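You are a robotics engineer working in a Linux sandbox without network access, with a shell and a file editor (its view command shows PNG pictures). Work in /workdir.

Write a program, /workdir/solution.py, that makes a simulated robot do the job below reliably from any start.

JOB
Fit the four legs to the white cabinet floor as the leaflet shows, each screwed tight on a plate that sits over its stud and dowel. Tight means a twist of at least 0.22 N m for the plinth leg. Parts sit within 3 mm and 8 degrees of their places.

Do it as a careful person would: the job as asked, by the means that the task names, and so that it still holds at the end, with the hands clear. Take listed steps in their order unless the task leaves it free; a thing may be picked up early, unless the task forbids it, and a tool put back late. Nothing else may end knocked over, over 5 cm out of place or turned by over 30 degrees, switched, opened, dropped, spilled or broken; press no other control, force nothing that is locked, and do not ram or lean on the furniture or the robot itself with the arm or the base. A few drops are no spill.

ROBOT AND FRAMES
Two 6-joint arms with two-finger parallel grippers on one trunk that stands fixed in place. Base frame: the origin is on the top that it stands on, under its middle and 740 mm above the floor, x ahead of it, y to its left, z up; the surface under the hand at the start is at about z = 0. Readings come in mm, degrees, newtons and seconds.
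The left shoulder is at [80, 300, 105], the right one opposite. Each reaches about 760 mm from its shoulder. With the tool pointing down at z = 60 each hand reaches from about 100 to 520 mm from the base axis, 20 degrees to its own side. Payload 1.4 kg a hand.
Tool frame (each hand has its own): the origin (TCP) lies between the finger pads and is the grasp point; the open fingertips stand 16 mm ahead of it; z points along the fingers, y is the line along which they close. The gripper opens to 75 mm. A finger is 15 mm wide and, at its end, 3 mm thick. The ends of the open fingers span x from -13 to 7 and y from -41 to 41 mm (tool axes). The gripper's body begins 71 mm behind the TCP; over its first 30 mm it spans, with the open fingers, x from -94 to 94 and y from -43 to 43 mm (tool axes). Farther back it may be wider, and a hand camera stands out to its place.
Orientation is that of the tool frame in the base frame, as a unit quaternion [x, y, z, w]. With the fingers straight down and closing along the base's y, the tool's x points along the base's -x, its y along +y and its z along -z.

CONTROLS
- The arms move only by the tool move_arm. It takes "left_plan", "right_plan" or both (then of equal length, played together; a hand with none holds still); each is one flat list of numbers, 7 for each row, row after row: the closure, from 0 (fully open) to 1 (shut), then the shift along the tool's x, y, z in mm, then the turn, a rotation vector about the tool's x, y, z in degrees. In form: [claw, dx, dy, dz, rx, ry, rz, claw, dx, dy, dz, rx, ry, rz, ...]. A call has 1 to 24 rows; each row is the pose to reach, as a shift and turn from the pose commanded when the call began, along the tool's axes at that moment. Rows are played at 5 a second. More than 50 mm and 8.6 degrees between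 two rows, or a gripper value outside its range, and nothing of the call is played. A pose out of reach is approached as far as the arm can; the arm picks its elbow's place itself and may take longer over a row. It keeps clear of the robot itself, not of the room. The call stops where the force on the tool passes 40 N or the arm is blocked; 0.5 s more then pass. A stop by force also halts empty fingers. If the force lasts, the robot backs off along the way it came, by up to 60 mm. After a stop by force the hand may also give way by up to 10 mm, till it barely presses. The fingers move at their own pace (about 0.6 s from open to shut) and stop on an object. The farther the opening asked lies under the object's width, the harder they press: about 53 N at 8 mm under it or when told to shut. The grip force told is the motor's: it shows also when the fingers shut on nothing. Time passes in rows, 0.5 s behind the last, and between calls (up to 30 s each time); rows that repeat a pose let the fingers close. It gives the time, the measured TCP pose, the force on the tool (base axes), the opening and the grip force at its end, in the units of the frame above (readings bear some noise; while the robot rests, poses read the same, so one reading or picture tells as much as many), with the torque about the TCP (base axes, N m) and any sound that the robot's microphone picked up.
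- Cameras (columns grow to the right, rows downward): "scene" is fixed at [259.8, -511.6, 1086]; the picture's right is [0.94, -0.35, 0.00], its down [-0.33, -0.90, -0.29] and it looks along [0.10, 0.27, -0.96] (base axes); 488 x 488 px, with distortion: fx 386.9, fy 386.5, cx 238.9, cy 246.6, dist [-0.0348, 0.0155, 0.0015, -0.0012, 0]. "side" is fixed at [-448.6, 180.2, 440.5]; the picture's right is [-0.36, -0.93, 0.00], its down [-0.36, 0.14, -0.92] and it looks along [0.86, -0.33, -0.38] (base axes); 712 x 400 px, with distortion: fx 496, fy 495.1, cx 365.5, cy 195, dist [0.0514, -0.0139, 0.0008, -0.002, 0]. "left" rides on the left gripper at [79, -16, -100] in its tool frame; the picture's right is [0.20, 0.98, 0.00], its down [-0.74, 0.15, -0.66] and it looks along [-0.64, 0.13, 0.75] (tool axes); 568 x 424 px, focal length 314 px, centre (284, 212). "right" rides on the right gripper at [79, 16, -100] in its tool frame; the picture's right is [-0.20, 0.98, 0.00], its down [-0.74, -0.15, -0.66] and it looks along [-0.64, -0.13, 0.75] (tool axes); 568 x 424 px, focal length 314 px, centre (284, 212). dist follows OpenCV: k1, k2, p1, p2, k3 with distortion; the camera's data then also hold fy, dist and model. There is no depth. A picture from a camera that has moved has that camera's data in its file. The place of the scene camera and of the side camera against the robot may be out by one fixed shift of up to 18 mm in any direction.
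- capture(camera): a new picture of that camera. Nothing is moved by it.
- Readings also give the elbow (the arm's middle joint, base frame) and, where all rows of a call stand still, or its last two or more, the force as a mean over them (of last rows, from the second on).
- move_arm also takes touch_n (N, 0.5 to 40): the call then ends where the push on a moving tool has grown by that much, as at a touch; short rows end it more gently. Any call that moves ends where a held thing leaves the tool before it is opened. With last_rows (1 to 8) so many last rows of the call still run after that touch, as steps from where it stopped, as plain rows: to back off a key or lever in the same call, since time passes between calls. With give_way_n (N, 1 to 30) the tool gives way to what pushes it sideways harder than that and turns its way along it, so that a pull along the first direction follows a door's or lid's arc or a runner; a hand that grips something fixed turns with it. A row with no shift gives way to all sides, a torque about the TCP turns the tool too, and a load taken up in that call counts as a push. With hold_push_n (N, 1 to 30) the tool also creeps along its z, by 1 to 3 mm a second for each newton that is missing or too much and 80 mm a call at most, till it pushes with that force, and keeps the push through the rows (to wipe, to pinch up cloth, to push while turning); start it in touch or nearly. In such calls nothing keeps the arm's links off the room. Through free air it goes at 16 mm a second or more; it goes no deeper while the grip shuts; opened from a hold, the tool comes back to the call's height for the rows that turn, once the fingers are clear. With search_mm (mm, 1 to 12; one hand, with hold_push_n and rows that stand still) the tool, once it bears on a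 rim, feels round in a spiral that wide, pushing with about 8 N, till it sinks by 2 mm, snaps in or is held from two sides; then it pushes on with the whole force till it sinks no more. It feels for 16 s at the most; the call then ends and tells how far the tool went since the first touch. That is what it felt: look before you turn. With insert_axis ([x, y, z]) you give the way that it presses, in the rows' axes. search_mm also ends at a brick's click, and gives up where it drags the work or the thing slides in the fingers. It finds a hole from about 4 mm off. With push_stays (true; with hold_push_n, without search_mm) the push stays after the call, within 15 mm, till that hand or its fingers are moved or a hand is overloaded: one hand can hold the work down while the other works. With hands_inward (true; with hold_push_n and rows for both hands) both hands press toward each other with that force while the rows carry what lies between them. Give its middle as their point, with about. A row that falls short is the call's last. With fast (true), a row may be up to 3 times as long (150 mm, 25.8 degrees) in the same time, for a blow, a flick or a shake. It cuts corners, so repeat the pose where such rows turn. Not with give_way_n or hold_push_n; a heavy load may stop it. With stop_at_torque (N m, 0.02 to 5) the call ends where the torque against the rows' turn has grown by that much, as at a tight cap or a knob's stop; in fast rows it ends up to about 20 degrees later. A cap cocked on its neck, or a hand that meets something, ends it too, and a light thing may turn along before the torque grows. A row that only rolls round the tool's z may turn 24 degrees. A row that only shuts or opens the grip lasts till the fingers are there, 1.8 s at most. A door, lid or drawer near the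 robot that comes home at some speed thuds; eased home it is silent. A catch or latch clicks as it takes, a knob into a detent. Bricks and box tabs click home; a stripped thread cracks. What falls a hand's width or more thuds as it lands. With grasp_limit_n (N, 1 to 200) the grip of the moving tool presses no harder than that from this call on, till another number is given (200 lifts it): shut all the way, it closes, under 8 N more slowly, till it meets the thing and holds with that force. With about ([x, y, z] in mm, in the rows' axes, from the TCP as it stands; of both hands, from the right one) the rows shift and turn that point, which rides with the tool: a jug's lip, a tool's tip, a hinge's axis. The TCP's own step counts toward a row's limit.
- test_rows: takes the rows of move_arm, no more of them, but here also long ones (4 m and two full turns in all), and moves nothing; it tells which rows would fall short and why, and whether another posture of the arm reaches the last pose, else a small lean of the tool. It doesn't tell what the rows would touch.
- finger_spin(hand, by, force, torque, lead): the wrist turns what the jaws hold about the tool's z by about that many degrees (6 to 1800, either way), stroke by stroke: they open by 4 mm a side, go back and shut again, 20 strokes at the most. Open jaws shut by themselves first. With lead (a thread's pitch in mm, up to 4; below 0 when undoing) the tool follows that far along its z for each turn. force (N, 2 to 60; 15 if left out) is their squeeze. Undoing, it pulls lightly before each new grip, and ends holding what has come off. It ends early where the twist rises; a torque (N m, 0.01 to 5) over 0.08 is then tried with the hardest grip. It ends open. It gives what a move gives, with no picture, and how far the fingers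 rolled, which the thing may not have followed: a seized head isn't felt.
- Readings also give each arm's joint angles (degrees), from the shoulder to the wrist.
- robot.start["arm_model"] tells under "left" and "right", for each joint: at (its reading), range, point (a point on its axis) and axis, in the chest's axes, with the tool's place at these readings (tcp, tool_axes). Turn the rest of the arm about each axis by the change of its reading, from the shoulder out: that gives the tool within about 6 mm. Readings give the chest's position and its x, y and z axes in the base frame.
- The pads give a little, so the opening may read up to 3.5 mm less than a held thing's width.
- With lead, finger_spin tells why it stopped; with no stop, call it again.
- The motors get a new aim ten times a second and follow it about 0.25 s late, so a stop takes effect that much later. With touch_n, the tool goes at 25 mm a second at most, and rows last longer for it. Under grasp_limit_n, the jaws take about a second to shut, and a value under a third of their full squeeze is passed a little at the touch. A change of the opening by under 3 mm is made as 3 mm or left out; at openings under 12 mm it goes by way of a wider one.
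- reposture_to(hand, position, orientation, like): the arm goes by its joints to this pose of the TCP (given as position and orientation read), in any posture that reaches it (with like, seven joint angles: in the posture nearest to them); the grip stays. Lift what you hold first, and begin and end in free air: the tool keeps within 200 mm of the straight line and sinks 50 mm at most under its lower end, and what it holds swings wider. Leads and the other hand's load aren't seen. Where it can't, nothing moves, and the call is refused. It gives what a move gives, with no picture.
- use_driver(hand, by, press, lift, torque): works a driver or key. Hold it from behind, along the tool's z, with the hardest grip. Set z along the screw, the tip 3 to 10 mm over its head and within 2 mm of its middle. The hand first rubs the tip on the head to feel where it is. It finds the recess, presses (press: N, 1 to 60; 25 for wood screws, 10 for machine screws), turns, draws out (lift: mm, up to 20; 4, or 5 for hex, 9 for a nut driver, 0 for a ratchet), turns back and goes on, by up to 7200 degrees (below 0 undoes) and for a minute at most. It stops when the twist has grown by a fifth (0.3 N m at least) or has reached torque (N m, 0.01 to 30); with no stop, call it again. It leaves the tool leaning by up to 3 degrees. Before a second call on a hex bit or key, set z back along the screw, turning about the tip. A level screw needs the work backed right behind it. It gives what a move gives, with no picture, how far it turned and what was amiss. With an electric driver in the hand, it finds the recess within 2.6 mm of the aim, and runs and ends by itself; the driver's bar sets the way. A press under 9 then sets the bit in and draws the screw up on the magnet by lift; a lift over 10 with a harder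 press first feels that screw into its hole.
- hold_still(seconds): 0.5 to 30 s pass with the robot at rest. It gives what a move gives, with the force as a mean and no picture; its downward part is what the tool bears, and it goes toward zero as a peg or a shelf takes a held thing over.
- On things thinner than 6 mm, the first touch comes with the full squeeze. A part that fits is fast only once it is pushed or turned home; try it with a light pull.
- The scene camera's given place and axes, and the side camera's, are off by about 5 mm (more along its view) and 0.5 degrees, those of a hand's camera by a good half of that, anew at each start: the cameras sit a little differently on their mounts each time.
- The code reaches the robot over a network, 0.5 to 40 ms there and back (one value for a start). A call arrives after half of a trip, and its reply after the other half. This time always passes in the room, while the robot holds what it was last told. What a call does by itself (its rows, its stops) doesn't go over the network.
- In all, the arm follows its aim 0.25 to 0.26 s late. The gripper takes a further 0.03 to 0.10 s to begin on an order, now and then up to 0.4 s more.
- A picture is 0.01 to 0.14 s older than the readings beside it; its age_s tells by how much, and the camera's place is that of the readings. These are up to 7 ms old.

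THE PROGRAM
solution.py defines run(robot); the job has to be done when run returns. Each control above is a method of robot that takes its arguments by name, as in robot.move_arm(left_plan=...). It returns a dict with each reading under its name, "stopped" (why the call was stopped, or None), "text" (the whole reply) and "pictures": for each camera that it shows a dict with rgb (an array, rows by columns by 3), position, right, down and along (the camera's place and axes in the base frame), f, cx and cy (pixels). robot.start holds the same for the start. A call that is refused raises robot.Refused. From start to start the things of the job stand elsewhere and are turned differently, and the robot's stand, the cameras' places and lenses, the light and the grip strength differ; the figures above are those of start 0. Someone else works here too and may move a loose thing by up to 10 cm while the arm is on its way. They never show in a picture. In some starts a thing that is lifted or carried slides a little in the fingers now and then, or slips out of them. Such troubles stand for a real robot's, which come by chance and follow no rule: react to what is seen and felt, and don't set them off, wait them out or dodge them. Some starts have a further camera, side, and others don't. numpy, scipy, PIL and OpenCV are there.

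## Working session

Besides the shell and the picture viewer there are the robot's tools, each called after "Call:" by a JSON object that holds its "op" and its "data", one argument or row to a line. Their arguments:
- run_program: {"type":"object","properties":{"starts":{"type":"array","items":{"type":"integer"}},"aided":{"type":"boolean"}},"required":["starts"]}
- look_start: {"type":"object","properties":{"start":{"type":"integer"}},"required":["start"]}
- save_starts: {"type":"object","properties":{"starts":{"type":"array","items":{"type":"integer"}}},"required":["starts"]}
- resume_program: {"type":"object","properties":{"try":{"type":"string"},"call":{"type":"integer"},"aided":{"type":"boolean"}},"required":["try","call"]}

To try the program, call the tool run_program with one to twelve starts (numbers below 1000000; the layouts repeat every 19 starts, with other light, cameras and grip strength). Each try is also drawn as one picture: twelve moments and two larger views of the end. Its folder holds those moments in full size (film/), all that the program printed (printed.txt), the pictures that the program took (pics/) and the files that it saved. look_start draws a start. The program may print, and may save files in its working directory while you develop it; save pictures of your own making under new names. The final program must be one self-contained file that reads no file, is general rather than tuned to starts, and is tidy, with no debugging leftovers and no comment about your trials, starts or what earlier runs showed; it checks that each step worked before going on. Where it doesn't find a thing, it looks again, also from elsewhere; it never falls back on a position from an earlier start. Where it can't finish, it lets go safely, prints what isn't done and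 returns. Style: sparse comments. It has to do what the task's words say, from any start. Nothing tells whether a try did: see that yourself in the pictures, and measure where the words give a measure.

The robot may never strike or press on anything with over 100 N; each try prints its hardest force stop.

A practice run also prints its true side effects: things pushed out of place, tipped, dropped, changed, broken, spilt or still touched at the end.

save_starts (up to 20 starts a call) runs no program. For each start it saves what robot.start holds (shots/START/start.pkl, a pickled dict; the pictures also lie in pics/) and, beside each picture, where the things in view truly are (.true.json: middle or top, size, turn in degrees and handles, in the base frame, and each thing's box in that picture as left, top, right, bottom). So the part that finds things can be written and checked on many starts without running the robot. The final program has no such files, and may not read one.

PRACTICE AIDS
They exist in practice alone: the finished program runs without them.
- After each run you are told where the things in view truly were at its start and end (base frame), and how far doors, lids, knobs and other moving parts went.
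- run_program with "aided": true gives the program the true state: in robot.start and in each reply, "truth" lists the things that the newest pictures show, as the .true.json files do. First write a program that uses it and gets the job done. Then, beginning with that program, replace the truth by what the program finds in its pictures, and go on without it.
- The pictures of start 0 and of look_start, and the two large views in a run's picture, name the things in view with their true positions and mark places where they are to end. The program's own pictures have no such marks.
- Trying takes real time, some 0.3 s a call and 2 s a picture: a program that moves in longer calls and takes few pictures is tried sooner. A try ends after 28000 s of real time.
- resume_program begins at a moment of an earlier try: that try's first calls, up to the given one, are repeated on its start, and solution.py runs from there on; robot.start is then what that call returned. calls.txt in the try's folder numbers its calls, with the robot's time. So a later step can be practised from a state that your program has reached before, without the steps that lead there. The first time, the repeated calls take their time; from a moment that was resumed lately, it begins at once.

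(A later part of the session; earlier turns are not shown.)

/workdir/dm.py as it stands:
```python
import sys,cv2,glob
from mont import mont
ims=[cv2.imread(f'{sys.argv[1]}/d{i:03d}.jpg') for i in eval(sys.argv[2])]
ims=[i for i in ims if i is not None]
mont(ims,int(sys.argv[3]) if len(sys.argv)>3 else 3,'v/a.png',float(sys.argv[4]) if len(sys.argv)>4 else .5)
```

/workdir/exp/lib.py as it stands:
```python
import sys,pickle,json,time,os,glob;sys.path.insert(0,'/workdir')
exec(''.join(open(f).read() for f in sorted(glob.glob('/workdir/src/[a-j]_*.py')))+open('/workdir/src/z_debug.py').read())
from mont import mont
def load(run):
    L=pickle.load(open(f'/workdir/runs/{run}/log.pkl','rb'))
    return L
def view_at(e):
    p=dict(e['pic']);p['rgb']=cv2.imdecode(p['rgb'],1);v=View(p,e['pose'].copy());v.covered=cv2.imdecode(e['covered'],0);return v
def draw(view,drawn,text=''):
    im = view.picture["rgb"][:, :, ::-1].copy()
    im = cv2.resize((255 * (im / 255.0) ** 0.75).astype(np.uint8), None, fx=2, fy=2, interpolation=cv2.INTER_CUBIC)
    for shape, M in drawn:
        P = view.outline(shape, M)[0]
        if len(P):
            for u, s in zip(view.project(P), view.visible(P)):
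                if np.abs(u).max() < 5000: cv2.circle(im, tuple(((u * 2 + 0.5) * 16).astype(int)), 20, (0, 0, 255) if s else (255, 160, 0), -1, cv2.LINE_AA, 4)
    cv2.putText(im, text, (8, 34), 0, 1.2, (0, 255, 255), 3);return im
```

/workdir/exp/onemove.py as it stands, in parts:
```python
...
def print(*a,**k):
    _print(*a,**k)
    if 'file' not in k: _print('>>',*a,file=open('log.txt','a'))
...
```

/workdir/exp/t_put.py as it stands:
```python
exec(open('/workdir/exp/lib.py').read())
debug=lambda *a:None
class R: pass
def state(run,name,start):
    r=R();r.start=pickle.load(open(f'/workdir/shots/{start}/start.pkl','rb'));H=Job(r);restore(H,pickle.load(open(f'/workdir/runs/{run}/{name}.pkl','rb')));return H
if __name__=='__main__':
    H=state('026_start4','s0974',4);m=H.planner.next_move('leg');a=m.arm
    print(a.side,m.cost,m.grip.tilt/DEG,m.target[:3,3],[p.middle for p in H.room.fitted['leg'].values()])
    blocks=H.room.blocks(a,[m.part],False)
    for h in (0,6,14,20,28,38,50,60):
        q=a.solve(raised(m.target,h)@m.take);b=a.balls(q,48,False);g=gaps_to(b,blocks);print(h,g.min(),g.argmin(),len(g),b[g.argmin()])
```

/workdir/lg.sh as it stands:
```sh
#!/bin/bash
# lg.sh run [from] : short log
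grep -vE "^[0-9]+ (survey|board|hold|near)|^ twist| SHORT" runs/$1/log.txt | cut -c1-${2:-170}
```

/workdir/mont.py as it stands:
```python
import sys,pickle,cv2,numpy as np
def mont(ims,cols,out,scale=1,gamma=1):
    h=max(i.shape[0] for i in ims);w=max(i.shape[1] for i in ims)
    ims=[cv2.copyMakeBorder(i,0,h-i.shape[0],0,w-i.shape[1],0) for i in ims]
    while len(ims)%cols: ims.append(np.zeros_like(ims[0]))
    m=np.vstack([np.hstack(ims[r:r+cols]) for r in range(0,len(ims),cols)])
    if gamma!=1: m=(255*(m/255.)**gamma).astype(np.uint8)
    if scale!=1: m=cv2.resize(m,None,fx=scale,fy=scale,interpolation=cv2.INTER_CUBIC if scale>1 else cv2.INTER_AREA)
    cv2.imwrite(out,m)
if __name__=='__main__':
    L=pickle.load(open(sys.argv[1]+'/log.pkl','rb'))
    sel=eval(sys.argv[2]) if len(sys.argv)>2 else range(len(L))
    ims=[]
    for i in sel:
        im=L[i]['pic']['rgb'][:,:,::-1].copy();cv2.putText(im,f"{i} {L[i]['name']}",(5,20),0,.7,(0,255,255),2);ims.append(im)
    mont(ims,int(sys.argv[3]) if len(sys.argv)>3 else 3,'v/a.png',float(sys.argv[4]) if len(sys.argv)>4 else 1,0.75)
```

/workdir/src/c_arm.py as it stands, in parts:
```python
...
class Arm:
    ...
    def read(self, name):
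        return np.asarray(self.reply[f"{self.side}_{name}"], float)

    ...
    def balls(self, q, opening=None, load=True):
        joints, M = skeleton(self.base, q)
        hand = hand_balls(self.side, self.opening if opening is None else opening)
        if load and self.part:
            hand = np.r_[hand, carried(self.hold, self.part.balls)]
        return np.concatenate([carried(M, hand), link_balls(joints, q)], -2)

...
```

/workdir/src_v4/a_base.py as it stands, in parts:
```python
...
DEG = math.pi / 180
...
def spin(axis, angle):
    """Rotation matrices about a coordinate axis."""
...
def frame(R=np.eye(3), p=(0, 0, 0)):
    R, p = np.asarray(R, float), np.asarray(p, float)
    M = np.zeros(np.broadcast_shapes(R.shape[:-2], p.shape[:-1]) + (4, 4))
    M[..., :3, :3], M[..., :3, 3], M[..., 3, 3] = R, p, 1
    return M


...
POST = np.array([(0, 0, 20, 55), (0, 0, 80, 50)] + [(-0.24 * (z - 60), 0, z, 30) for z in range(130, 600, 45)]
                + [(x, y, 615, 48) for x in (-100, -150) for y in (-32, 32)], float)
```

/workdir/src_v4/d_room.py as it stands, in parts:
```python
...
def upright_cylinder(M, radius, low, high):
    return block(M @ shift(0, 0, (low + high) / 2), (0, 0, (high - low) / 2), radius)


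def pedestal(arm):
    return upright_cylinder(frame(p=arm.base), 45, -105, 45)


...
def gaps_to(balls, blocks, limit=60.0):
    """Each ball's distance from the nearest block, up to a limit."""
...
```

Call:
{"op": "run_program", "data": {
  "starts": [210,211,212,213,214,215,216,217,222,223,224,227]
}}

```text
start 210: the program ran to its end; ended at 1329 s after 1089 calls; force stops 0; side effects: none; picture: runs/035_start210/film.png
truly, at the start (base frame, mm): leg plate middle [113.0, 146.0, 9.0], turned -141.0 degrees; leg plate middle [163.0, 552.0, 9.0], turned -148.0 degrees; leg plate middle [453.0, -330.0, 9.0], turned 28.0 degrees; leg plate middle [76.0, -96.0, 9.0], turned 90.0 degrees; plinth leg middle [364.0, 535.0, 20.0], turned 98.0 degrees; plinth leg middle [227.0, 272.0, 20.0], turned 58.0 degrees; plinth leg middle [391.0, -235.0, 20.0], turned -123.0 degrees; plinth leg middle [144.0, -134.0, 20.0], turned 28.0 degrees; leg stand middle [328.0, 415.0, 13.0], turned -67.0 degrees; leg stand middle [244.0, -198.0, 13.0], turned -67.0 degrees; leaflet middle [557.0, 116.0, 133.0], turned -84.0 degrees; brad box middle [670.0, -480.0, 18.0], turned -73.0 degrees
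truly, at the end (base frame, mm): leg plate middle [233.0, 202.0, 27.0], turned 90.0 degrees; leg plate middle [232.0, -41.0, 27.0], turned -90.0 degrees; leg plate middle [377.0, -41.0, 27.0], turned -90.0 degrees; leg plate middle [376.0, 201.0, 27.0], turned 90.0 degrees; plinth leg middle [377.0, -32.0, 79.0], turned 35.0 degrees; plinth leg middle [377.0, 192.0, 79.0], turned -166.0 degrees; plinth leg middle [233.0, 192.0, 79.0], turned -148.0 degrees; plinth leg middle [233.0, -32.0, 79.0], turned -163.0 degrees; leg stand middle [328.0, 415.0, 13.0], turned -67.0 degrees
Trying again: the plate slipped out of the left hand.
All four legs are tight on their plates.

start 211: the program ran to its end; ended at 1216 s after 960 calls; force stops 0; side effects: none; picture: runs/035_start211/film.png
truly, at the start (base frame, mm): leg plate middle [447.0, 97.0, 9.0], turned 81.0 degrees; leg plate middle [95.0, 124.0, 9.0], turned 70.0 degrees; leg plate middle [279.0, -188.0, 9.0], turned 82.0 degrees; leg plate middle [449.0, -139.0, 9.0], turned 109.0 degrees; plinth leg middle [191.0, 533.0, 20.0], turned 120.0 degrees; plinth leg middle [195.0, 293.0, 20.0], turned -131.0 degrees; plinth leg middle [398.0, -243.0, 20.0], turned 91.0 degrees; plinth leg middle [270.0, -371.0, 20.0], turned -142.0 degrees; leg stand middle [300.0, -285.0, 13.0], turned -90.0 degrees; leg stand middle [300.0, 445.0, 13.0], turned -90.0 degrees; leaflet middle [595.0, 172.0, 133.0], turned -91.0 degrees; brad box middle [670.0, -480.0, 18.0], turned -73.0 degrees
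truly, at the end (base frame, mm): leg plate middle [378.0, 202.0, 27.0], turned 90.0 degrees; leg plate middle [233.0, 202.0, 27.0], turned 90.0 degrees; leg plate middle [377.0, -42.0, 27.0], turned -89.0 degrees; leg plate middle [233.0, -42.0, 27.0], turned -90.0 degrees; plinth leg middle [377.0, -32.0, 79.0], turned 89.0 degrees; plinth leg middle [377.0, 192.0, 79.0], turned 84.0 degrees; plinth leg middle [233.0, 192.0, 79.0], turned 133.0 degrees; plinth leg middle [233.0, -32.0, 79.0], turned -105.0 degrees; leg stand middle [300.0, 445.0, 13.0], turned -90.0 degrees
All four legs are tight on their plates.

start 212: the program ran to its end; ended at 1619 s after 1262 calls; force stops 0; side effects: none; picture: runs/035_start212/film.png
truly, at the start (base frame, mm): leg plate middle [309.0, 563.0, 9.0], turned 88.0 degrees; leg plate middle [134.0, 520.0, 9.0], turned 117.0 degrees; leg plate middle [363.0, 67.0, 9.0], turned 32.0 degrees; leg plate middle [33.0, 128.0, 9.0], turned -159.0 degrees; plinth leg middle [311.0, 769.0, 20.0], turned -86.0 degrees; plinth leg middle [149.0, 698.0, 20.0], turned -180.0 degrees; plinth leg middle [124.0, 210.0, 20.0], turned 153.0 degrees; plinth leg middle [464.0, -9.0, 20.0], turned -23.0 degrees; leaflet middle [573.0, 420.0, 133.0], turned -88.0 degrees; leg stand middle [367.0, -56.0, 13.0], turned -70.0 degrees; brad box middle [670.0, -230.0, 18.0], turned -73.0 degrees; leg stand middle [300.0, 695.0, 13.0], turned -90.0 degrees
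truly, at the end (base frame, mm): leg plate middle [233.0, 209.0, 27.0], turned -91.0 degrees; leg plate middle [377.0, 452.0, 27.0], turned 90.0 degrees; leg plate middle [233.0, 451.0, 27.0], turned 90.0 degrees; leg plate middle [377.0, 208.0, 27.0], turned -89.0 degrees; plinth leg middle [377.0, 442.0, 79.0], turned -119.0 degrees; plinth leg middle [233.0, 218.0, 79.0], turned 161.0 degrees; plinth leg middle [377.0, 218.0, 79.0], turned -5.0 degrees; plinth leg middle [233.0, 442.0, 79.0], turned -78.0 degrees; leg stand middle [300.0, 695.0, 13.0], turned -90.0 degrees
Trying again: the plate is not where it was seen.
Trying again: the leg is not where it was seen.
Trying again: the leg is not where it was seen.
Trying again: the leg is not where it was seen.
All four legs are tight on their plates.

start 213: the program ran to its end; ended at 1587 s after 1254 calls; force stops 10, the hardest at 52 N; side effects: none; picture: runs/035_start213/film.png
truly, at the start (base frame, mm): leg plate middle [33.0, 162.0, 9.0], turned -146.0 degrees; leg plate middle [501.0, 267.0, 9.0], turned -162.0 degrees; leg plate middle [213.0, -462.0, 9.0], turned 112.0 degrees; leg plate middle [181.0, -239.0, 9.0], turned 11.0 degrees; plinth leg middle [303.0, 509.0, 21.0], turned 122.0 degrees; plinth leg middle [208.0, 455.0, 20.0], turned 113.0 degrees; plinth leg middle [338.0, -198.0, 20.0], turned -101.0 degrees; plinth leg middle [524.0, -507.0, 20.0], turned -85.0 degrees; leg stand middle [367.0, -369.0, 13.0], turned -109.0 degrees; leg stand middle [279.0, 389.0, 13.0], turned -91.0 degrees; leaflet middle [642.0, -9.0, 133.0], turned -79.0 degrees; brad box middle [670.0, -530.0, 18.0], turned -73.0 degrees; pine offcut middle [670.0, 610.0, 10.0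], turned -121.0 degrees
truly, at the end (base frame, mm): leg plate middle [377.0, -91.0, 27.0], turned -91.0 degrees; leg plate middle [376.0, 152.0, 27.0], turned 90.0 degrees; leg plate middle [233.0, -91.0, 27.0], turned -90.0 degrees; leg plate middle [234.0, 152.0, 27.0], turned 90.0 degrees; plinth leg middle [377.0, 142.0, 79.0], turned -134.0 degrees; plinth leg middle [233.0, -82.0, 79.0], turned -97.0 degrees; plinth leg middle [233.0, 142.0, 79.0], turned 95.0 degrees; plinth leg middle [377.0, -82.0, 79.0], turned -171.0 degrees; leg stand middle [279.0, 389.0, 13.0], turned -91.0 degrees
Trying again: the fingers did not close on the part.
Trying again: the fingers did not close on the part.
Trying again: no free way for the left arm.
Trying again: no free way for the right arm.
Trying again: the fingers did not close on the part.
Trying again: no free way for the right arm.
Trying again: no free way for the left arm.
Trying again: no free way for the right arm.
All four legs are tight on their plates.

start 214: the program ran to its end; ended at 1820 s after 1413 calls; force stops 0; side effects: none; picture: runs/035_start214/film.png
truly, at the start (base frame, mm): leg plate middle [446.0, 205.0, 9.0], turned -139.0 degrees; leg plate middle [140.0, 39.0, 9.0], turned -114.0 degrees; leg plate middle [231.0, -248.0, 9.0], turned -103.0 degrees; leg plate middle [429.0, -238.0, 9.0], turned 70.0 degrees; plinth leg middle [431.0, 341.0, 20.0], turned 138.0 degrees; plinth leg middle [144.0, 355.0, 21.0], turned 80.0 degrees; plinth leg middle [359.0, -450.0, 20.0], turned -128.0 degrees; plinth leg middle [80.0, -50.0, 20.0], turned 5.0 degrees; leg stand middle [300.0, -335.0, 13.0], turned -90.0 degrees; leg stand middle [300.0, 395.0,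 13.0], turned -90.0 degrees; leaflet middle [633.0, 127.0, 133.0], turned -83.0 degrees; brad box middle [670.0, -530.0, 18.0], turned -73.0 degrees; pine offcut middle [670.0, 610.0, 10.0], turned -121.0 degrees
truly, at the end (base frame, mm): leg plate middle [377.0, 152.0, 27.0], turned 90.0 degrees; leg plate middle [234.0, -92.0, 27.0], turned -91.0 degrees; leg plate middle [376.0, -92.0, 27.0], turned -90.0 degrees; leg plate middle [233.0, 152.0, 27.0], turned 90.0 degrees; plinth leg middle [233.0, 142.0, 79.0], turned 6.0 degrees; plinth leg middle [377.0, -82.0, 79.0], turned -95.0 degrees; plinth leg middle [233.0, -82.0, 79.0], turned -140.0 degrees; plinth leg middle [377.0, 142.0, 79.0], turned -24.0 degrees; leg stand middle [300.0, 395.0, 13.0], turned -90.0 degrees; leg stand middle [300.0, -335.0, 13.0], turned -90.0 degrees
Trying again: the leg is not where it was seen.
All four legs are tight on their plates.

start 215: the program ran to its end; ended at 1229 s after 959 calls; force stops 0; side effects: none; picture: runs/035_start215/film.png
truly, at the start (base frame, mm): leg plate middle [432.0, 426.0, 9.0], turned -47.0 degrees; leg plate middle [408.0, 248.0, 9.0], turned -111.0 degrees; leg plate middle [180.0, -153.0, 9.0], turned 121.0 degrees; leg plate middle [322.0, -179.0, 9.0], turned 140.0 degrees; plinth leg middle [181.0, 398.0, 27.0], turned -31.0 degrees; plinth leg middle [153.0, 496.0, 20.0], turned 158.0 degrees; plinth leg middle [112.0, -122.0, 21.0], turned 74.0 degrees; plinth leg middle [301.0, -288.0, 20.0], turned -37.0 degrees; leg stand middle [199.0, -282.0, 13.0], turned -89.0 degrees; leg stand middle [157.0, 431.0, 13.0], turned -67.0 degrees; brad box middle [620.0, -480.0, 18.0], turned -73.0 degrees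; leaflet middle [574.0, -19.0, 133.0], turned -89.0 degrees; pine offcut middle [620.0, 660.0, 10.0], turned -121.0 degrees
truly, at the end (base frame, mm): leg plate middle [327.0, -41.0, 27.0], turned -90.0 degrees; leg plate middle [327.0, 202.0, 27.0], turned 90.0 degrees; leg plate middle [183.0, 202.0, 27.0], turned 91.0 degrees; leg plate middle [183.0, -41.0, 27.0], turned -92.0 degrees; plinth leg middle [327.0, 192.0, 79.0], turned -97.0 degrees; plinth leg middle [183.0, 192.0, 79.0], turned -159.0 degrees; plinth leg middle [183.0, -32.0, 78.0], turned -20.0 degrees; plinth leg middle [327.0, -32.0, 79.0], turned -116.0 degrees; leg stand middle [157.0, 431.0, 13.0], turned -67.0 degrees; leg stand middle [199.0, -282.0, 13.0], turned -89.0 degrees
All four legs are tight on their plates.

start 216: the program ran to its end; ended at 1245 s after 989 calls; force stops 0; side effects: none; picture: runs/035_start216/film.png
truly, at the start (base frame, mm): leg plate middle [333.0, 505.0, 9.0], turned -27.0 degrees; leg plate middle [222.0, 278.0, 9.0], turned 146.0 degrees; leg plate middle [255.0, -234.0, 9.0], turned 159.0 degrees; leg plate middle [540.0, -304.0, 9.0], turned 56.0 degrees; plinth leg middle [412.0, 360.0, 20.0], turned 152.0 degrees; plinth leg middle [384.0, 257.0, 20.0], turned -148.0 degrees; plinth leg middle [204.0, -452.0, 20.0], turned -91.0 degrees; plinth leg middle [115.0, -450.0, 20.0], turned -118.0 degrees; leg stand middle [324.0, 393.0, 13.0], turned -90.0 degrees; leg stand middle [219.0, -368.0, 13.0], turned -97.0 degrees; leaflet middle [613.0, 36.0, 133.0], turned -95.0 degrees; brad box middle [670.0, -530.0, 18.0], turned -73.0 degrees; pine offcut middle [670.0, 610.0, 10.0], turned -121.0 degrees
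truly, at the end (base frame, mm): leg plate middle [233.0, -91.0, 27.0], turned -90.0 degrees; leg plate middle [377.0, 151.0, 27.0], turned 90.0 degrees; leg plate middle [233.0, 151.0, 27.0], turned 91.0 degrees; leg plate middle [377.0, -92.0, 27.0], turned -90.0 degrees; plinth leg middle [233.0, 142.0, 79.0], turned -134.0 degrees; plinth leg middle [233.0, -82.0, 79.0], turned 130.0 degrees; plinth leg middle [377.0, -82.0, 79.0], turned 21.0 degrees; plinth leg middle [377.0, 142.0, 79.0], turned 15.0 degrees; leg stand middle [219.0, -368.0, 13.0], turned -97.0 degrees; leg stand middle [324.0, 393.0, 13.0], turned -90.0 degrees
All four legs are tight on their plates.

start 217: the program ran to its end; ended at 1162 s after 909 calls; force stops 0; side effects: none; picture: runs/035_start217/film.png
truly, at the start (base frame, mm): leg plate middle [69.0, 507.0, 9.0], turned 47.0 degrees; leg plate middle [457.0, 629.0, 9.0], turned 126.0 degrees; leg plate middle [237.0, 72.0, 9.0], turned 68.0 degrees; leg plate middle [376.0, 92.0, 9.0], turned 67.0 degrees; plinth leg middle [198.0, 796.0, 20.0], turned -177.0 degrees; plinth leg middle [367.0, 560.0, 20.0], turned 16.0 degrees; plinth leg middle [211.0, -162.0, 20.0], turned -46.0 degrees; plinth leg middle [493.0, -64.0, 20.0], turned -33.0 degrees; leaflet middle [585.0, 322.0, 133.0], turned -93.0 degrees; leg stand middle [363.0, -30.0, 13.0], turned -89.0 degrees; brad box middle [670.0, -230.0, 18.0], turned -73.0 degrees
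truly, at the end (base frame, mm): leg plate middle [233.0, 451.0, 27.0], turned 90.0 degrees; leg plate middle [377.0, 451.0, 27.0], turned 91.0 degrees; leg plate middle [233.0, 208.0, 27.0], turned -90.0 degrees; leg plate middle [377.0, 209.0, 27.0], turned -90.0 degrees; plinth leg middle [377.0, 218.0, 79.0], turned 144.0 degrees; plinth leg middle [233.0, 442.0, 79.0], turned -122.0 degrees; plinth leg middle [233.0, 218.0, 78.0], turned -125.0 degrees; plinth leg middle [377.0, 442.0, 79.0], turned 162.0 degrees; leg stand middle [201.0, 724.0, 13.0], turned -94.0 degrees
All four legs are tight on their plates.

start 222: the program ran to its end; ended at 1453 s after 1164 calls; force stops 0; side effects: none; picture: runs/035_start222/film.png
truly, at the start (base frame, mm): leg plate middle [219.0, -74.0, 9.0], turned -167.0 degrees; leg plate middle [319.0, -26.0, 9.0], turned -51.0 degrees; leg plate middle [348.0, -476.0, 9.0], turned -5.0 degrees; leg plate middle [634.0, -379.0, 9.0], turned 56.0 degrees; plinth leg middle [86.0, -156.0, 20.0], turned 139.0 degrees; plinth leg middle [72.0, 87.0, 20.0], turned -104.0 degrees; plinth leg middle [511.0, -448.0, 21.0], turned -51.0 degrees; plinth leg middle [701.0, -398.0, 20.0], turned -84.0 degrees; pine offcut middle [255.0, 410.0, 10.0], turned -76.0 degrees; leaflet middle [550.0, 17.0, 133.0], turned -48.0 degrees; leg stand middle [145.0, -4.0, 13.0], turned -45.0 degrees
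truly, at the end (base frame, mm): leg plate middle [371.0, -122.0, 27.0], turned 135.0 degrees; leg plate middle [442.0, -395.0, 27.0], turned -45.0 degrees; leg plate middle [270.0, -223.0, 27.0], turned 135.0 degrees; leg plate middle [543.0, -293.0, 27.0], turned -44.0 degrees; plinth leg middle [276.0, -230.0, 79.0], turned -107.0 degrees; plinth leg middle [378.0, -128.0, 79.0], turned -163.0 degrees; plinth leg middle [435.0, -388.0, 79.0], turned -59.0 degrees; plinth leg middle [537.0, -286.0, 79.0], turned -140.0 degrees; sanding block middle [-35.0, 700.0, 14.0], turned -28.0 degrees; leg stand middle [642.0, -553.0, 13.0], turned -81.0 degrees; pine offcut middle [255.0, 410.0, 10.0], turned -76.0 degrees; leaflet middle [550.0, 17.0, 133.0], turned -48.0 degrees
Trying again: the leg slipped out of the right hand.
Trying again: the leg slipped out of the right hand.
All four legs are tight on their plates.

start 223: the program ran to its end; ended at 1267 s after 1009 calls; force stops 0; side effects: none; picture: runs/035_start223/film.png
truly, at the start (base frame, mm): leg plate middle [185.0, -97.0, 9.0], turned 19.0 degrees; leg plate middle [456.0, 50.0, 9.0], turned -8.0 degrees; leg plate middle [432.0, -729.0, 9.0], turned -2.0 degrees; leg plate middle [446.0, -541.0, 9.0], turned 7.0 degrees; plinth leg middle [88.0, 39.0, 20.0], turned 113.0 degrees; plinth leg middle [402.0, -102.0, 20.0], turned 22.0 degrees; plinth leg middle [116.0, -773.0, 20.0], turned -112.0 degrees; plinth leg middle [221.0, -552.0, 20.0], turned -91.0 degrees; leaflet middle [575.0, -247.0, 133.0], turned -88.0 degrees; pine offcut middle [620.0, 260.0, 10.0], turned -121.0 degrees; leg stand middle [321.0, -21.0, 13.0], turned -114.0 degrees; leg stand middle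 [250.0, -685.0, 13.0], turned -90.0 degrees; sanding block middle [620.0, 670.0, 14.0], turned -73.0 degrees
truly, at the end (base frame, mm): leg plate middle [183.0, -199.0, 27.0], turned 90.0 degrees; leg plate middle [327.0, -442.0, 27.0], turned -89.0 degrees; leg plate middle [183.0, -442.0, 27.0], turned -90.0 degrees; leg plate middle [327.0, -198.0, 27.0], turned 90.0 degrees; plinth leg middle [183.0, -432.0, 79.0], turned 133.0 degrees; plinth leg middle [327.0, -208.0, 79.0], turned -127.0 degrees; plinth leg middle [183.0, -208.0, 79.0], turned -177.0 degrees; plinth leg middle [327.0, -432.0, 79.0], turned -175.0 degrees; leg stand middle [250.0, -685.0, 13.0], turned -90.0 degrees; top slat middle [260.0, 870.0, 8.0], turned 0.0 degrees
All four legs are tight on their plates.

start 224: the program ran to its end; ended at 1344 s after 1052 calls; force stops 0; side effects: none; picture: runs/035_start224/film.png
truly, at the start (base frame, mm): leg plate middle [159.0, -140.0, 9.0], turned 174.0 degrees; leg plate middle [256.0, 70.0, 9.0], turned -85.0 degrees; leg plate middle [344.0, -430.0, 9.0], turned -38.0 degrees; leg plate middle [715.0, -301.0, 9.0], turned -141.0 degrees; plinth leg middle [349.0, 3.0, 20.0], turned 72.0 degrees; plinth leg middle [124.0, 75.0, 20.0], turned 39.0 degrees; plinth leg middle [627.0, -641.0, 20.0], turned -111.0 degrees; plinth leg middle [764.0, -494.0, 20.0], turned 53.0 degrees; pine offcut middle [255.0, 410.0, 10.0], turned -76.0 degrees; leaflet middle [570.0, -6.0, 133.0], turned -41.0 degrees; leg stand middle [146.0, -4.0, 13.0], turned -46.0 degrees
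truly, at the end (base frame, mm): leg plate middle [372.0, -121.0, 27.0], turned 135.0 degrees; leg plate middle [270.0, -223.0, 27.0], turned 137.0 degrees; leg plate middle [442.0, -395.0, 27.0], turned -46.0 degrees; leg plate middle [543.0, -293.0, 27.0], turned -45.0 degrees; plinth leg middle [276.0, -230.0, 79.0], turned -140.0 degrees; plinth leg middle [378.0, -128.0, 79.0], turned 121.0 degrees; plinth leg middle [435.0, -388.0, 79.0], turned -115.0 degrees; plinth leg middle [537.0, -286.0, 79.0], turned -144.0 degrees; sanding block middle [-35.0, 700.0, 14.0], turned -28.0 degrees; pine offcut middle [255.0, 410.0, 10.0], turned -76.0 degrees
All four legs are tight on their plates.

start 227: the program ran to its end; ended at 1268 s after 1008 calls; force stops 1, the hardest at 40 N; side effects: none; picture: runs/035_start227/film.png
truly, at the start (base frame, mm): leg plate middle [281.0, 163.0, 9.0], turned 31.0 degrees; leg plate middle [345.0, 35.0, 9.0], turned 133.0 degrees; leg plate middle [492.0, -432.0, 9.0], turned -142.0 degrees; leg plate middle [674.0, -291.0, 9.0], turned 156.0 degrees; plinth leg middle [251.0, 0.0, 20.0], turned 114.0 degrees; plinth leg middle [159.0, -204.0, 20.0], turned -21.0 degrees; plinth leg middle [482.0, -540.0, 20.0], turned 144.0 degrees; plinth leg middle [743.0, -546.0, 20.0], turned -66.0 degrees; pine offcut middle [255.0, 481.0, 10.0], turned -76.0 degrees; leaflet middle [601.0, 50.0, 133.0], turned -46.0 degrees; leg stand middle [145.0, 67.0, 13.0], turned -45.0 degrees; leg stand middle [604.0, -510.0, 13.0], turned -73.0 degrees
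truly, at the end (base frame, mm): leg plate middle [442.0, -324.0, 27.0], turned -45.0 degrees; leg plate middle [372.0, -50.0, 27.0], turned 135.0 degrees; leg plate middle [269.0, -152.0, 27.0], turned 135.0 degrees; leg plate middle [544.0, -222.0, 27.0], turned -45.0 degrees; plinth leg middle [378.0, -57.0, 79.0], turned -173.0 degrees; plinth leg middle [276.0, -159.0, 79.0], turned -73.0 degrees; plinth leg middle [435.0, -317.0, 79.0], turned -160.0 degrees; plinth leg middle [537.0, -216.0, 78.0], turned -154.0 degrees; sanding block middle [-35.0, 771.0, 14.0], turned -28.0 degrees; pine offcut middle [255.0, 481.0, 10.0], turned -76.0 degrees
All four legs are tight on their plates.
```

```bash
cd /workdir && ./lg.sh 035_start213 215 | grep -vE "^ (felt|stud|dowel|thread|stroke|tight)|check|torque grew" | sed 's/stopped in row//; s/the force on the tool passed its limit at/F/' | head -64
```

```text
 MOVE left plate [525. 276.   9.] cost 6.2 tilt 10 h 14 seat 0 [392. 149.  18.] t 10.70
 calibrated left [24.83  5.11  0.12  1.51 -0.18 -0.07  2.49  1.28 -1.16  0.05  0.19  0.14  0.78  0.49 -0.47 -0.    0.29 -0.  ] 1.66
 MOVE left plate [525. 276.   9.] cost 3.2 tilt 10 h 14 seat 0 [392. 149.  18.] t 46.70
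 arrive left [ 0.08 -0.39  1.82  0.12 -0.04 -0.09]
9 locate left plate 1.00 1.00 [-3.16  7.04 -4.06] [ 1.   -4.06]
 grip left 38.80 [ 0.27  0.42  0.08  0.14 -0.15  0.16] [-0.33  0.7   0.12  0.13 -0.04  0.05] [ 0.3 -0.2  1.7]
 MOVE left plate [ 58. 171.   9.] cost 3.8 tilt 0 h 13 seat 2 [248. 147.  18.] t 106.60
 arrive left [-1.04 -3.38  7.34 -1.35  0.14 -0.26]
18 locate left plate 0.99 1.00 [-4.62 -3.74  2.69] [1.   2.69]
 MEET left  14, 15, 16, 17, 18, 19, 20, 21, 22, 23, 24 (row 2: the arm would meet the robot's body; short by 3.0 mm and 0.0 degrees; no clear posture reaches the last pose from here [-83. -33. 139.  72.   0. -88.] [
 MOVE left plate [ 54. 168.   9.] cost 4.2 tilt 0 h 13 seat 2 [248. 147.  18.] t 114.40
 arrive left [-2.01 -2.01  7.69 -0.75  0.5  -0.06]
19 locate left plate 0.95 1.00 [-1.21 -3.23  3.82] [1.   3.83]
 STOP left  2 (left hand): the arm was blocked (hand on the robot's body);  126.30 [-0.3 -0.5  3. ] [ 0.07 -0.03  0.01] q [-115.7  -22.8  134.1   68.9    0.2   45.1] [ 54. 169.  75.]
 STOP left  2 (left hand): the arm was blocked (hand on the robot's body);  127.70 [-0.9 -0.3  2.8] [ 0.1   0.   -0.02] q [-115.4  -22.1  133.9   69.7    0.5   45.2] [ 55. 172.  74.]
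 STOP left  2 (left hand): F 46 N  (hand on the robot's body);  129.90 [ 0.2 -0.6  4.2] [ 0.26 -0.04  0.01] q [-115.8  -21.8  134.1   70.9    0.2   44.8] [ 58. 1
 STOP left  8 (left hand): F 44 N  (hand on the robot's body);  131.90 [-0.1 -0.3  3.9] [ 0.09  0.02 -0.02] q [-115.5  -21.9  134.5   71.8    0.5   44.9] [ 59. 1
 STOP left  3 (left hand): F 51 N  (hand on the robot's body);  133.10 [-0.4 -1.3  3.8] [ 0.15  0.02 -0.05] q [-115.4  -21.2  135.    73.2    0.7   44.9] [ 63. 1
 grip left 61.60 [ 9.56 26.59 44.85  6.66 -2.36  0.37] [ 9.56 26.59 44.85  6.66 -2.36  0.37] [-0.4 -1.3  3.8]
 STOP left  3 (left hand): the arm was blocked (hand on the robot's body);  135.40 [-0.6  0.3  3.9] [0.17 0.01 0.01] q [-115.2  -20.8  135.3   74.3    1.    44.7] [ 65. 196.  71.]
 STOP left  9 (left hand): F 45 N  (hand on the robot's body);  137.70 [-0.6 -0.1  5.2] [0.18 0.04 0.03] q [-115.   -20.4  135.4   74.7    1.2   44.7] [ 66. 199.
 STOP left  3 (left hand): F 49 N  (hand on the robot's body);  138.90 [-0.9 -0.7  5.8] [0.2  0.09 0.  ] q [-115.4  -20.5  135.4   74.7    0.8   44.2] [ 66. 199.
 grip left 61.60 [12.57 34.59 44.16  9.03 -3.47  0.99] [12.57 34.59 44.16  9.03 -3.47  0.99] [-0.9 -0.7  5.8]
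>> Trying again: the fingers did not close on the part.
 MOVE left plate [ 192. -236.    9.] cost 4.0 tilt 30 h 15 seat 2 [248. 147.  18.] t 152.30
 arrive left [ 0.17 -0.85  1.13 -0.15 -0.   -0.12]
22 locate left plate 0.98 1.00 [ 1.13 -4.33  5.9 ] [1.   5.89]
 grip left 37.20 [ 0.38 -0.27 -0.81  0.16 -0.07 -0.14] [-0.38 -0.99 -0.35 -0.01  0.09  0.1 ] [0.8 2.8 0.5]
 MOVE left plate [ 52. 164.   9.] cost 4.3 tilt -30 h 15 seat 3 [250. -76.  18.] t 210.30
 arrive left [ 0.47  1.69  5.74  0.03 -0.01 -0.05]
33 locate left plate 1.00 1.00 [1.25 2.67 3.17] [1.   3.17]
 STOP left  2 (left hand): F 48 N  (hand on the robot's body);  220.20 [ 2.  -0.6  3.3] [ 0.15  0.14 -0.04] q [-66.1  -0.2 129.2  76.2  19.  -36.7] [ 62. 163.  7
 STOP left  2 (left hand): F 44 N  (hand on the robot's body);  222.50 [1.5 0.  1.8] [ 0.06  0.07 -0.01] q [-65.8   0.2 129.6  77.3  19.3 -36.9] [ 60. 167.  76.]
 grip left 61.60 [ 3.5  -0.9  40.46  2.57  0.87  1.08] [ 3.5  -0.9  40.46  2.57  0.87  1.08] [12.3 -8.6 29.2]
 STOP left  2 (left hand): F 52 N  (hand on the robot's body);  228.10 [0.5 0.7 0.6] [ 0.11  0.09 -0.02] q [-65.9   0.4 130.1  77.2  19.6 -37.4] [ 58. 169.  75.]
 STOP left  8 (left hand): F 41 N  (hand on the robot's body);  230.30 [1.8 0.7 1.2] [0.03 0.09 0.  ] q [-66.    0.6 130.6  77.7  19.9 -37.8] [ 55. 172.  76.]
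 STOP left  3 (left hand): F 43 N  (hand on the robot's body);  231.70 [ 1.4 -0.8  2.2] [0.08 0.06 0.02] q [-66.    0.9 131.1  77.5  20.3 -38.2] [ 53. 173.  74.]
 grip left 61.90 [-3.31  7.28 47.35  5.55  3.01  2.27] [-3.31  7.28 47.35  5.55  3.01  2.27] [ 1.4 -0.8  2.2]
>> Trying again: the fingers did not close on the part.
 MOVE right plate [ 238. -465.    9.] cost 6.0 tilt 0 h 13 seat 3 [250. -76.  18.] t 239.70
 calibrated right [ 8.43  5.54 -0.78 -1.04  0.34 -1.9  -0.73 -1.82 -1.54  0.06  0.25  0.26 -0.77  0.61 -0.71  0.17 -0.14 -0.01] 1.36
 MOVE right plate [ 238. -465.    9.] cost 3.0 tilt 0 h 13 seat 3 [250. -76.  18.] t 273.30
 arrive right [ 0.7   0.4  -0.15  0.11 -0.22 -0.4 ]
43 locate right plate 0.98 1.00 [-10.58  -3.06  -1.84] [ 1.   -1.84]
 grip right 49.40 [ 0.58  0.04  0.23  0.25 -0.07  0.03] [ 0.3   0.18 -0.78 -0.12  0.2   0.03] [-0.2  0.  -0.5]
 grip right 37.20 [-0.65  0.69  3.67  0.09 -0.09  0.03] [-1.05  0.49  3.75  0.15 -0.    0.09] [-1.2  1.1  0.8]
 MOVE right plate [ 53. 167.   9.] cost 5.4 tilt 30 h 15 seat 1 [394. -75.  18.] t 351.10
 arrive right [-1.35 -0.98  0.69 -0.05  0.1   0.18]
52 locate right plate 0.93 1.00 [6.36 9.39 3.68] [1.   3.68]
 MEET right fall short: row 18, 19, 20, 21, 22, 23, 24 (row 18: the arm would meet the robot's body; short by 3.0 mm and 0.0 degrees; no clear posture reaches the last pose from here [98. 28. 84. 47. 22. 44.] [96. 3
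 MOVE right plate [ 59. 176.   9.] cost 6.7 tilt 30 h 15 seat 1 [394. -75.  18.] t 360.40
 arrive right [ 0.26  0.87  4.56  0.75 -0.05  0.05]
53 locate right plate 0.98 1.00 [ 1.16 -0.53  3.51] [1.   3.51]
 MEET right  short: row 17, 18, 19, 20, 21, 22, 23, 24 (row 17: the arm would meet the robot's body; short by 3.0 mm and 0.0 degrees; no clear posture reaches the last pose from here [96. 29. 81. 47. 22. 43.] [95. 3
 MOVE left plate [ 61. 176.   9.] cost 6.9 tilt 20 h 15 seat 1 [394. -75.  18.] t 364.00
 arrive left [-1.08 -7.79  6.61 -2.32  0.62 -0.42]
54 locate left plate 0.98 1.00 [-6.9  -9.25  1.42] [1.   1.42]
 MEET left fall short: row 18, 19, 20, 21, 22, 23, 24 (row 18: the arm would meet the robot's body; short by 4.0 mm and 0.0 degrees; no clear posture reaches the last pose from here [-91. -41. 142.  65.  17.  53.] [
 MOVE left plate [ 53. 166.   9.] cost 6.5 tilt -30 h 15 seat 1 [394. -75.  18.] t 384.20
 MEET left fall short: row 18, 19, 20, 21, 22, 23, 24 (row 18: the arm would meet the robot's body; short by 13.0 mm and 3.0 degrees; no clear posture reaches the last pose from her [-91. -41. 142.  65.  17.  53.] [
>> Trying again: no free way for the left arm.
 MOVE left plate [ 53. 166.   9.] cost 7.0 tilt 30 h 15 seat 1 [394. -75.  18.] t 407.50
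 arrive left [ 2.4  -6.2   6.65 -1.4  -0.68 -0.12]
56 locate left plate 1.00 1.00 [-1.56 -1.11  2.24] [1.   2.24]
```

```bash
cd /workdir && ./lg.sh 035_start213 150 | grep -vE "^ (felt|stud|dowel|thread|stroke|tight|arrive)|check|torque grew|locate" | sed 's/stopped in row//; s/the force on the tool passed its limit at/F/' | sed -n '45,66p'; grep -h STOP runs/035_start227/log.txt | grep -v "torque grew" | cut -c1-220; ls runs/035_start213/*.pkl | tr '\n' ' ' | sed 's/runs.035_start213.//g'; cat > exp/t_213.py <<'E'
exec(open('/workdir/exp/t_put.py').read().split("if __name__")[0])
H=state('035_start213','s0114',4);a=H.arms[0]
print(a.base)
for q in ([-115.7,-22.8,134.1,68.9,0.2,45.1],[-115.4,-21.2,135,73.2,.7,44.9],[-115.4,-20.5,135.4,74.7,.8,44.2],[-66.1,-0.2,129.2,76.2,19,-36.7],[-66,.9,131.1,77.5,20.3,-38.2]):
    q=np.array(q)*DEG;b=a.balls(q,62,False)
    g=gaps_to(b[:-10],[pedestal(a)],200);i=g.argmin();loc=spin(2,-q[0])@(b[i,:3]-a.base)
    print('ped',g.min().round(),i,len(g),b[i].round(),'local',loc.round())
    g=gaps_to(b,[upright_cylinder(frame(p=c[:3]), c[3], -0.8 * c[3], 0.8 * c[3]) for c in POST+np.r_[a.errors[:3],0]],200);print('  post',g.min().round(),g.argmin(),b[g.argmin()].round())
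E
python3 exp/t_213.py
```

```text
 MEET left  14, 15, 16, 17, 18, 19, 20, 21, 22, 23, 24 (row 5: the arm would meet the robot's body; short by 6.0 mm and 0.0 degrees; no clear posture 
 MOVE right plate [ 52. 165.   9.] cost 6.7 tilt -20 h 15 seat None [262.   4.  18.] t 419.80
 MEET right es) [-100.    1.   80.   82.   -0.   -0.] [ 79.  42.  65.  73. -20.  89.]
 MEET right es) [-100.    1.   80.   82.   -0.   -0.] [ 79.  42.  65.  73. -20.  89.]
 MEET right es) [-100.    1.   80.   82.   -0.   -0.] [ 79.  42.  65.  73. -20.  89.]
 MEET right es) [-100.    1.   80.   82.   -0.   -0.] [ 79.  42.  65.  73. -20.  89.]
>> Trying again: no free way for the right arm.
 MOVE left plate [ 52. 165.   9.] cost 7.0 tilt 0 h 13 seat None [322.   4.  18.] t 432.50
 grip left 61.60 [ 1.21 -3.59 18.63 -0.77  0.02 -0.46] [ 1.21 -3.59 18.63 -0.77  0.02 -0.46] [ 0.1 -1.5  0.4]
 grip left 61.60 [ 1.39 -3.5  18.43 -0.77  0.02 -0.3 ] [ 1.39 -3.5  18.43 -0.77  0.02 -0.3 ] [ 1.4 -2.2  2.4]
>> Trying again: the fingers did not close on the part.
 MOVE left plate [ 54. 167.   9.] cost 7.2 tilt -10 h 14 seat 1 [394. -75.  18.] t 464.70
 MEET left  14, 15, 16, 17, 18, 19, 20, 21, 22, 23, 24 (row 2: the arm would meet the robot's body; short by 4.0 mm and 0.0 degrees; no clear posture 
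 MOVE right plate [ 53. 168.   9.] cost 7.3 tilt 30 h 15 seat None [322.   4.  18.] t 479.30
 MEET right 14, 15, 16, 17, 18, 19, 20, 21, 22, 23, 24 (row 10: the arm would meet the robot's body; short by 4.0 mm and 0.0 degrees; no clear posture
 MOVE right plate [ 57. 177.   9.] cost 7.6 tilt -20 h 15 seat None [262.   4.  18.] t 501.30
 MEET right es) [ 88.  25.  89.  41. -18. -33.] [ 79.  36.  75.  63. -19. 106.]
 MEET right es) [ 88.  25.  89.  41. -18. -33.] [ 79.  36.  75.  63. -19. 106.]
 MEET right es) [ 88.  25.  89.  41. -18. -33.] [ 79.  36.  75.  63. -19. 106.]
 MEET right es) [ 88.  25.  89.  41. -18. -33.] [ 79.  36.  75.  63. -19. 106.]
>> Trying again: no free way for the right arm.
 MOVE right plate [ 57. 177.   9.] cost 8.2 tilt 43 h 15 seat None [262.   4.  18.] t 515.20
 STOP right stopped in row 1 (right hand): the force on the tool passed its limit at 40 N ;  68.00 [1.7 1.9 1.7] [-0.14  0.01  0.05] q [ 42.7  37.3  78.5  64.4  -0.4 105. ] [358.  27.  22.]
log.pkl s0010.pkl s0046.pkl s0106.pkl s0114.pkl s0152.pkl s0210.pkl s0239.pkl s0273.pkl s0351.pkl s0360.pkl s0364.pkl s0384.pkl s0407.pkl s0419.pkl s0432.pkl s0464.pkl s0479.pkl s0501.pkl s0515.pkl s0528.pkl s0541.pkl s0545.pkl s0579.pkl s0684.pkl s0721.pkl s0893.pkl s0930.pkl s1085.pkl s1120.pkl s1158.pkl s1327.pkl s1367.pkl s1410.pkl [ 85.18 304.93 104.58]
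ped 47.0 41 44 [130. 214. 184.  19.] local [62. 80. 79.]
  post 29.0 53 [-13. 100. 241.  36.]
ped 33.0 21 44 [ 42. 224. 130.  13.] local [91. -4. 26.]
  post 32.0 53 [-11. 103. 226.  36.]
ped 28.0 21 44 [ 44. 230. 130.  13.] local [86. -5. 26.]
  post 34.0 53 [-10. 105. 220.  36.]
ped 61.0 20 44 [109. 188. 120.  13.] local [117. -25.  16.]
  post 50.0 21 [ 71. 109. 119.  13.]
ped 52.0 20 44 [101. 196. 120.  13.] local [106. -29.  15.]
  post 55.0 21 [ 66. 116. 114.  13.]
```

```bash
cd /workdir && ./lg.sh 035_start213 150 | grep -A14 "t 515.20" | grep -vE "^ (felt|stud|dowel|thread|stroke|tight|arrive)"; grep -E "^(20|34) near" runs/035_start213/log.txt; ls runs/035_start213/pics | grep -c side; python3 dm.py runs/035_start213 "[19,20,33,34,52,1]" 3 .5; grep -h -A4 "MOVE .* plate \[ *[2-6][0-9]\. *1[5-8][0-9]\." runs/0[0-3]*_start4/log.txt | grep -E "MOVE|grip" | cut -c1-120 | tail -12
```

```text
 MOVE right plate [ 57. 177.   9.] cost 8.2 tilt 43 h 15 seat None [262.   4.  18.] t 515.20
64 locate right plate 0.90 1.00 [-1.53 -0.41  3.98] [1.   3.98]
 MEET right  14, 15, 16, 17, 18, 19, 20, 21, 22, 23, 24 (row 2: the arm would meet the robot's body; short by 6.0 mm and 0.0 degrees; no clear posture
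 MOVE left plate [ 55. 177.   9.] cost 8.4 tilt -10 h 14 seat 1 [394. -75.  18.] t 528.00
 MEET left 14, 15, 16, 17, 18, 19, 20, 21, 22, 23, 24 (row 12: the arm would meet the robot's body; short by 8.0 mm and 1.0 degrees; no clear posture 
 MEET left 14, 15, 16, 17, 18, 19, 20, 21, 22, 23, 24 (row 12: the arm would meet the robot's body; short by 8.0 mm and 1.0 degrees; no clear posture 
 MEET left 14, 15, 16, 17, 18, 19, 20, 21, 22, 23, 24 (row 12: the arm would meet the robot's body; short by 8.0 mm and 1.0 degrees; no clear posture 
 MEET left 14, 15, 16, 17, 18, 19, 20, 21, 22, 23, 24 (row 12: the arm would meet the robot's body; short by 8.0 mm and 1.0 degrees; no clear posture 
>> Trying again: no free way for the left arm.
 MOVE right plate [ 55. 177.   9.] cost 8.5 tilt -30 h 15 seat None [262.   4.  18.] t 541.80
 MEET right  hand would fall short: row 21, 22, 23, 24 (row 21: the arm would meet the robot's body; short by 5.0 mm and 1.0 degrees; no clear posture
 MEET right  hand would fall short: row 21, 22, 23, 24 (row 21: the arm would meet the robot's body; short by 5.0 mm and 1.0 degrees; no clear posture
 MEET right  hand would fall short: row 21, 22, 23, 24 (row 21: the arm would meet the robot's body; short by 5.0 mm and 1.0 degrees; no clear posture
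 MEET right  hand would fall short: row 21, 22, 23, 24 (row 21: the arm would meet the robot's body; short by 5.0 mm and 1.0 degrees; no clear posture
20 near left 0.88 1.00 [ 0.67 -0.01  0.98]
34 near left 0.98 0.99 [0.06 0.22 0.28]
2
 MOVE left plate [ 42. 157.   9.] cost 3.6 tilt 0 h 13 seat 2 [232. 132.  18.] t 252.60
 MOVE right plate [ 36. 153.   9.] cost 4.1 tilt -10 h 14 seat 3 [230. -92.  18.] t 257.90
 MOVE right plate [ 169. -251.    9.] cost 3.9 tilt 0 h 13 seat 3 [230. -92.  18.] t 265.30
 MOVE left plate [ 36. 153.   9.] cost 4.1 tilt 0 h 13 seat 2 [232. 132.  18.] t 370.50
 MOVE left plate [ 34. 152.   9.] cost 4.4 tilt -30 h 15 seat 2 [232. 132.  18.] t 389.60
 MOVE right plate [ 34. 152.   9.] cost 4.6 tilt 38 h 15 seat 2 [232. 132.  18.] t 403.50
 MOVE left plate [ 39. 163.   9.] cost 4.8 tilt -20 h 15 seat 2 [232. 132.  18.] t 415.50
 grip left 36.90 [ 0.4   1.23 -0.36  0.27 -0.12  0.16] [ 2.3   2.91 -0.85  0.63 -0.42  0.34] [-0.3  0.8  0.5]
 MOVE left plate [ 42. 157.   9.] cost 3.6 tilt 0 h 13 seat 2 [232. 132.  18.] t 168.20
 MOVE left plate [ 36. 155.   9.] cost 4.2 tilt 0 h 13 seat 2 [232. 132.  18.] t 174.80
 MOVE left plate [ 35. 152.   9.] cost 4.3 tilt -30 h 15 seat 3 [230. -92.  18.] t 320.30
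 MOVE left plate [ 37. 154.   9.] cost 4.7 tilt 0 h 13 seat 3 [230. -92.  18.] t 327.80
```

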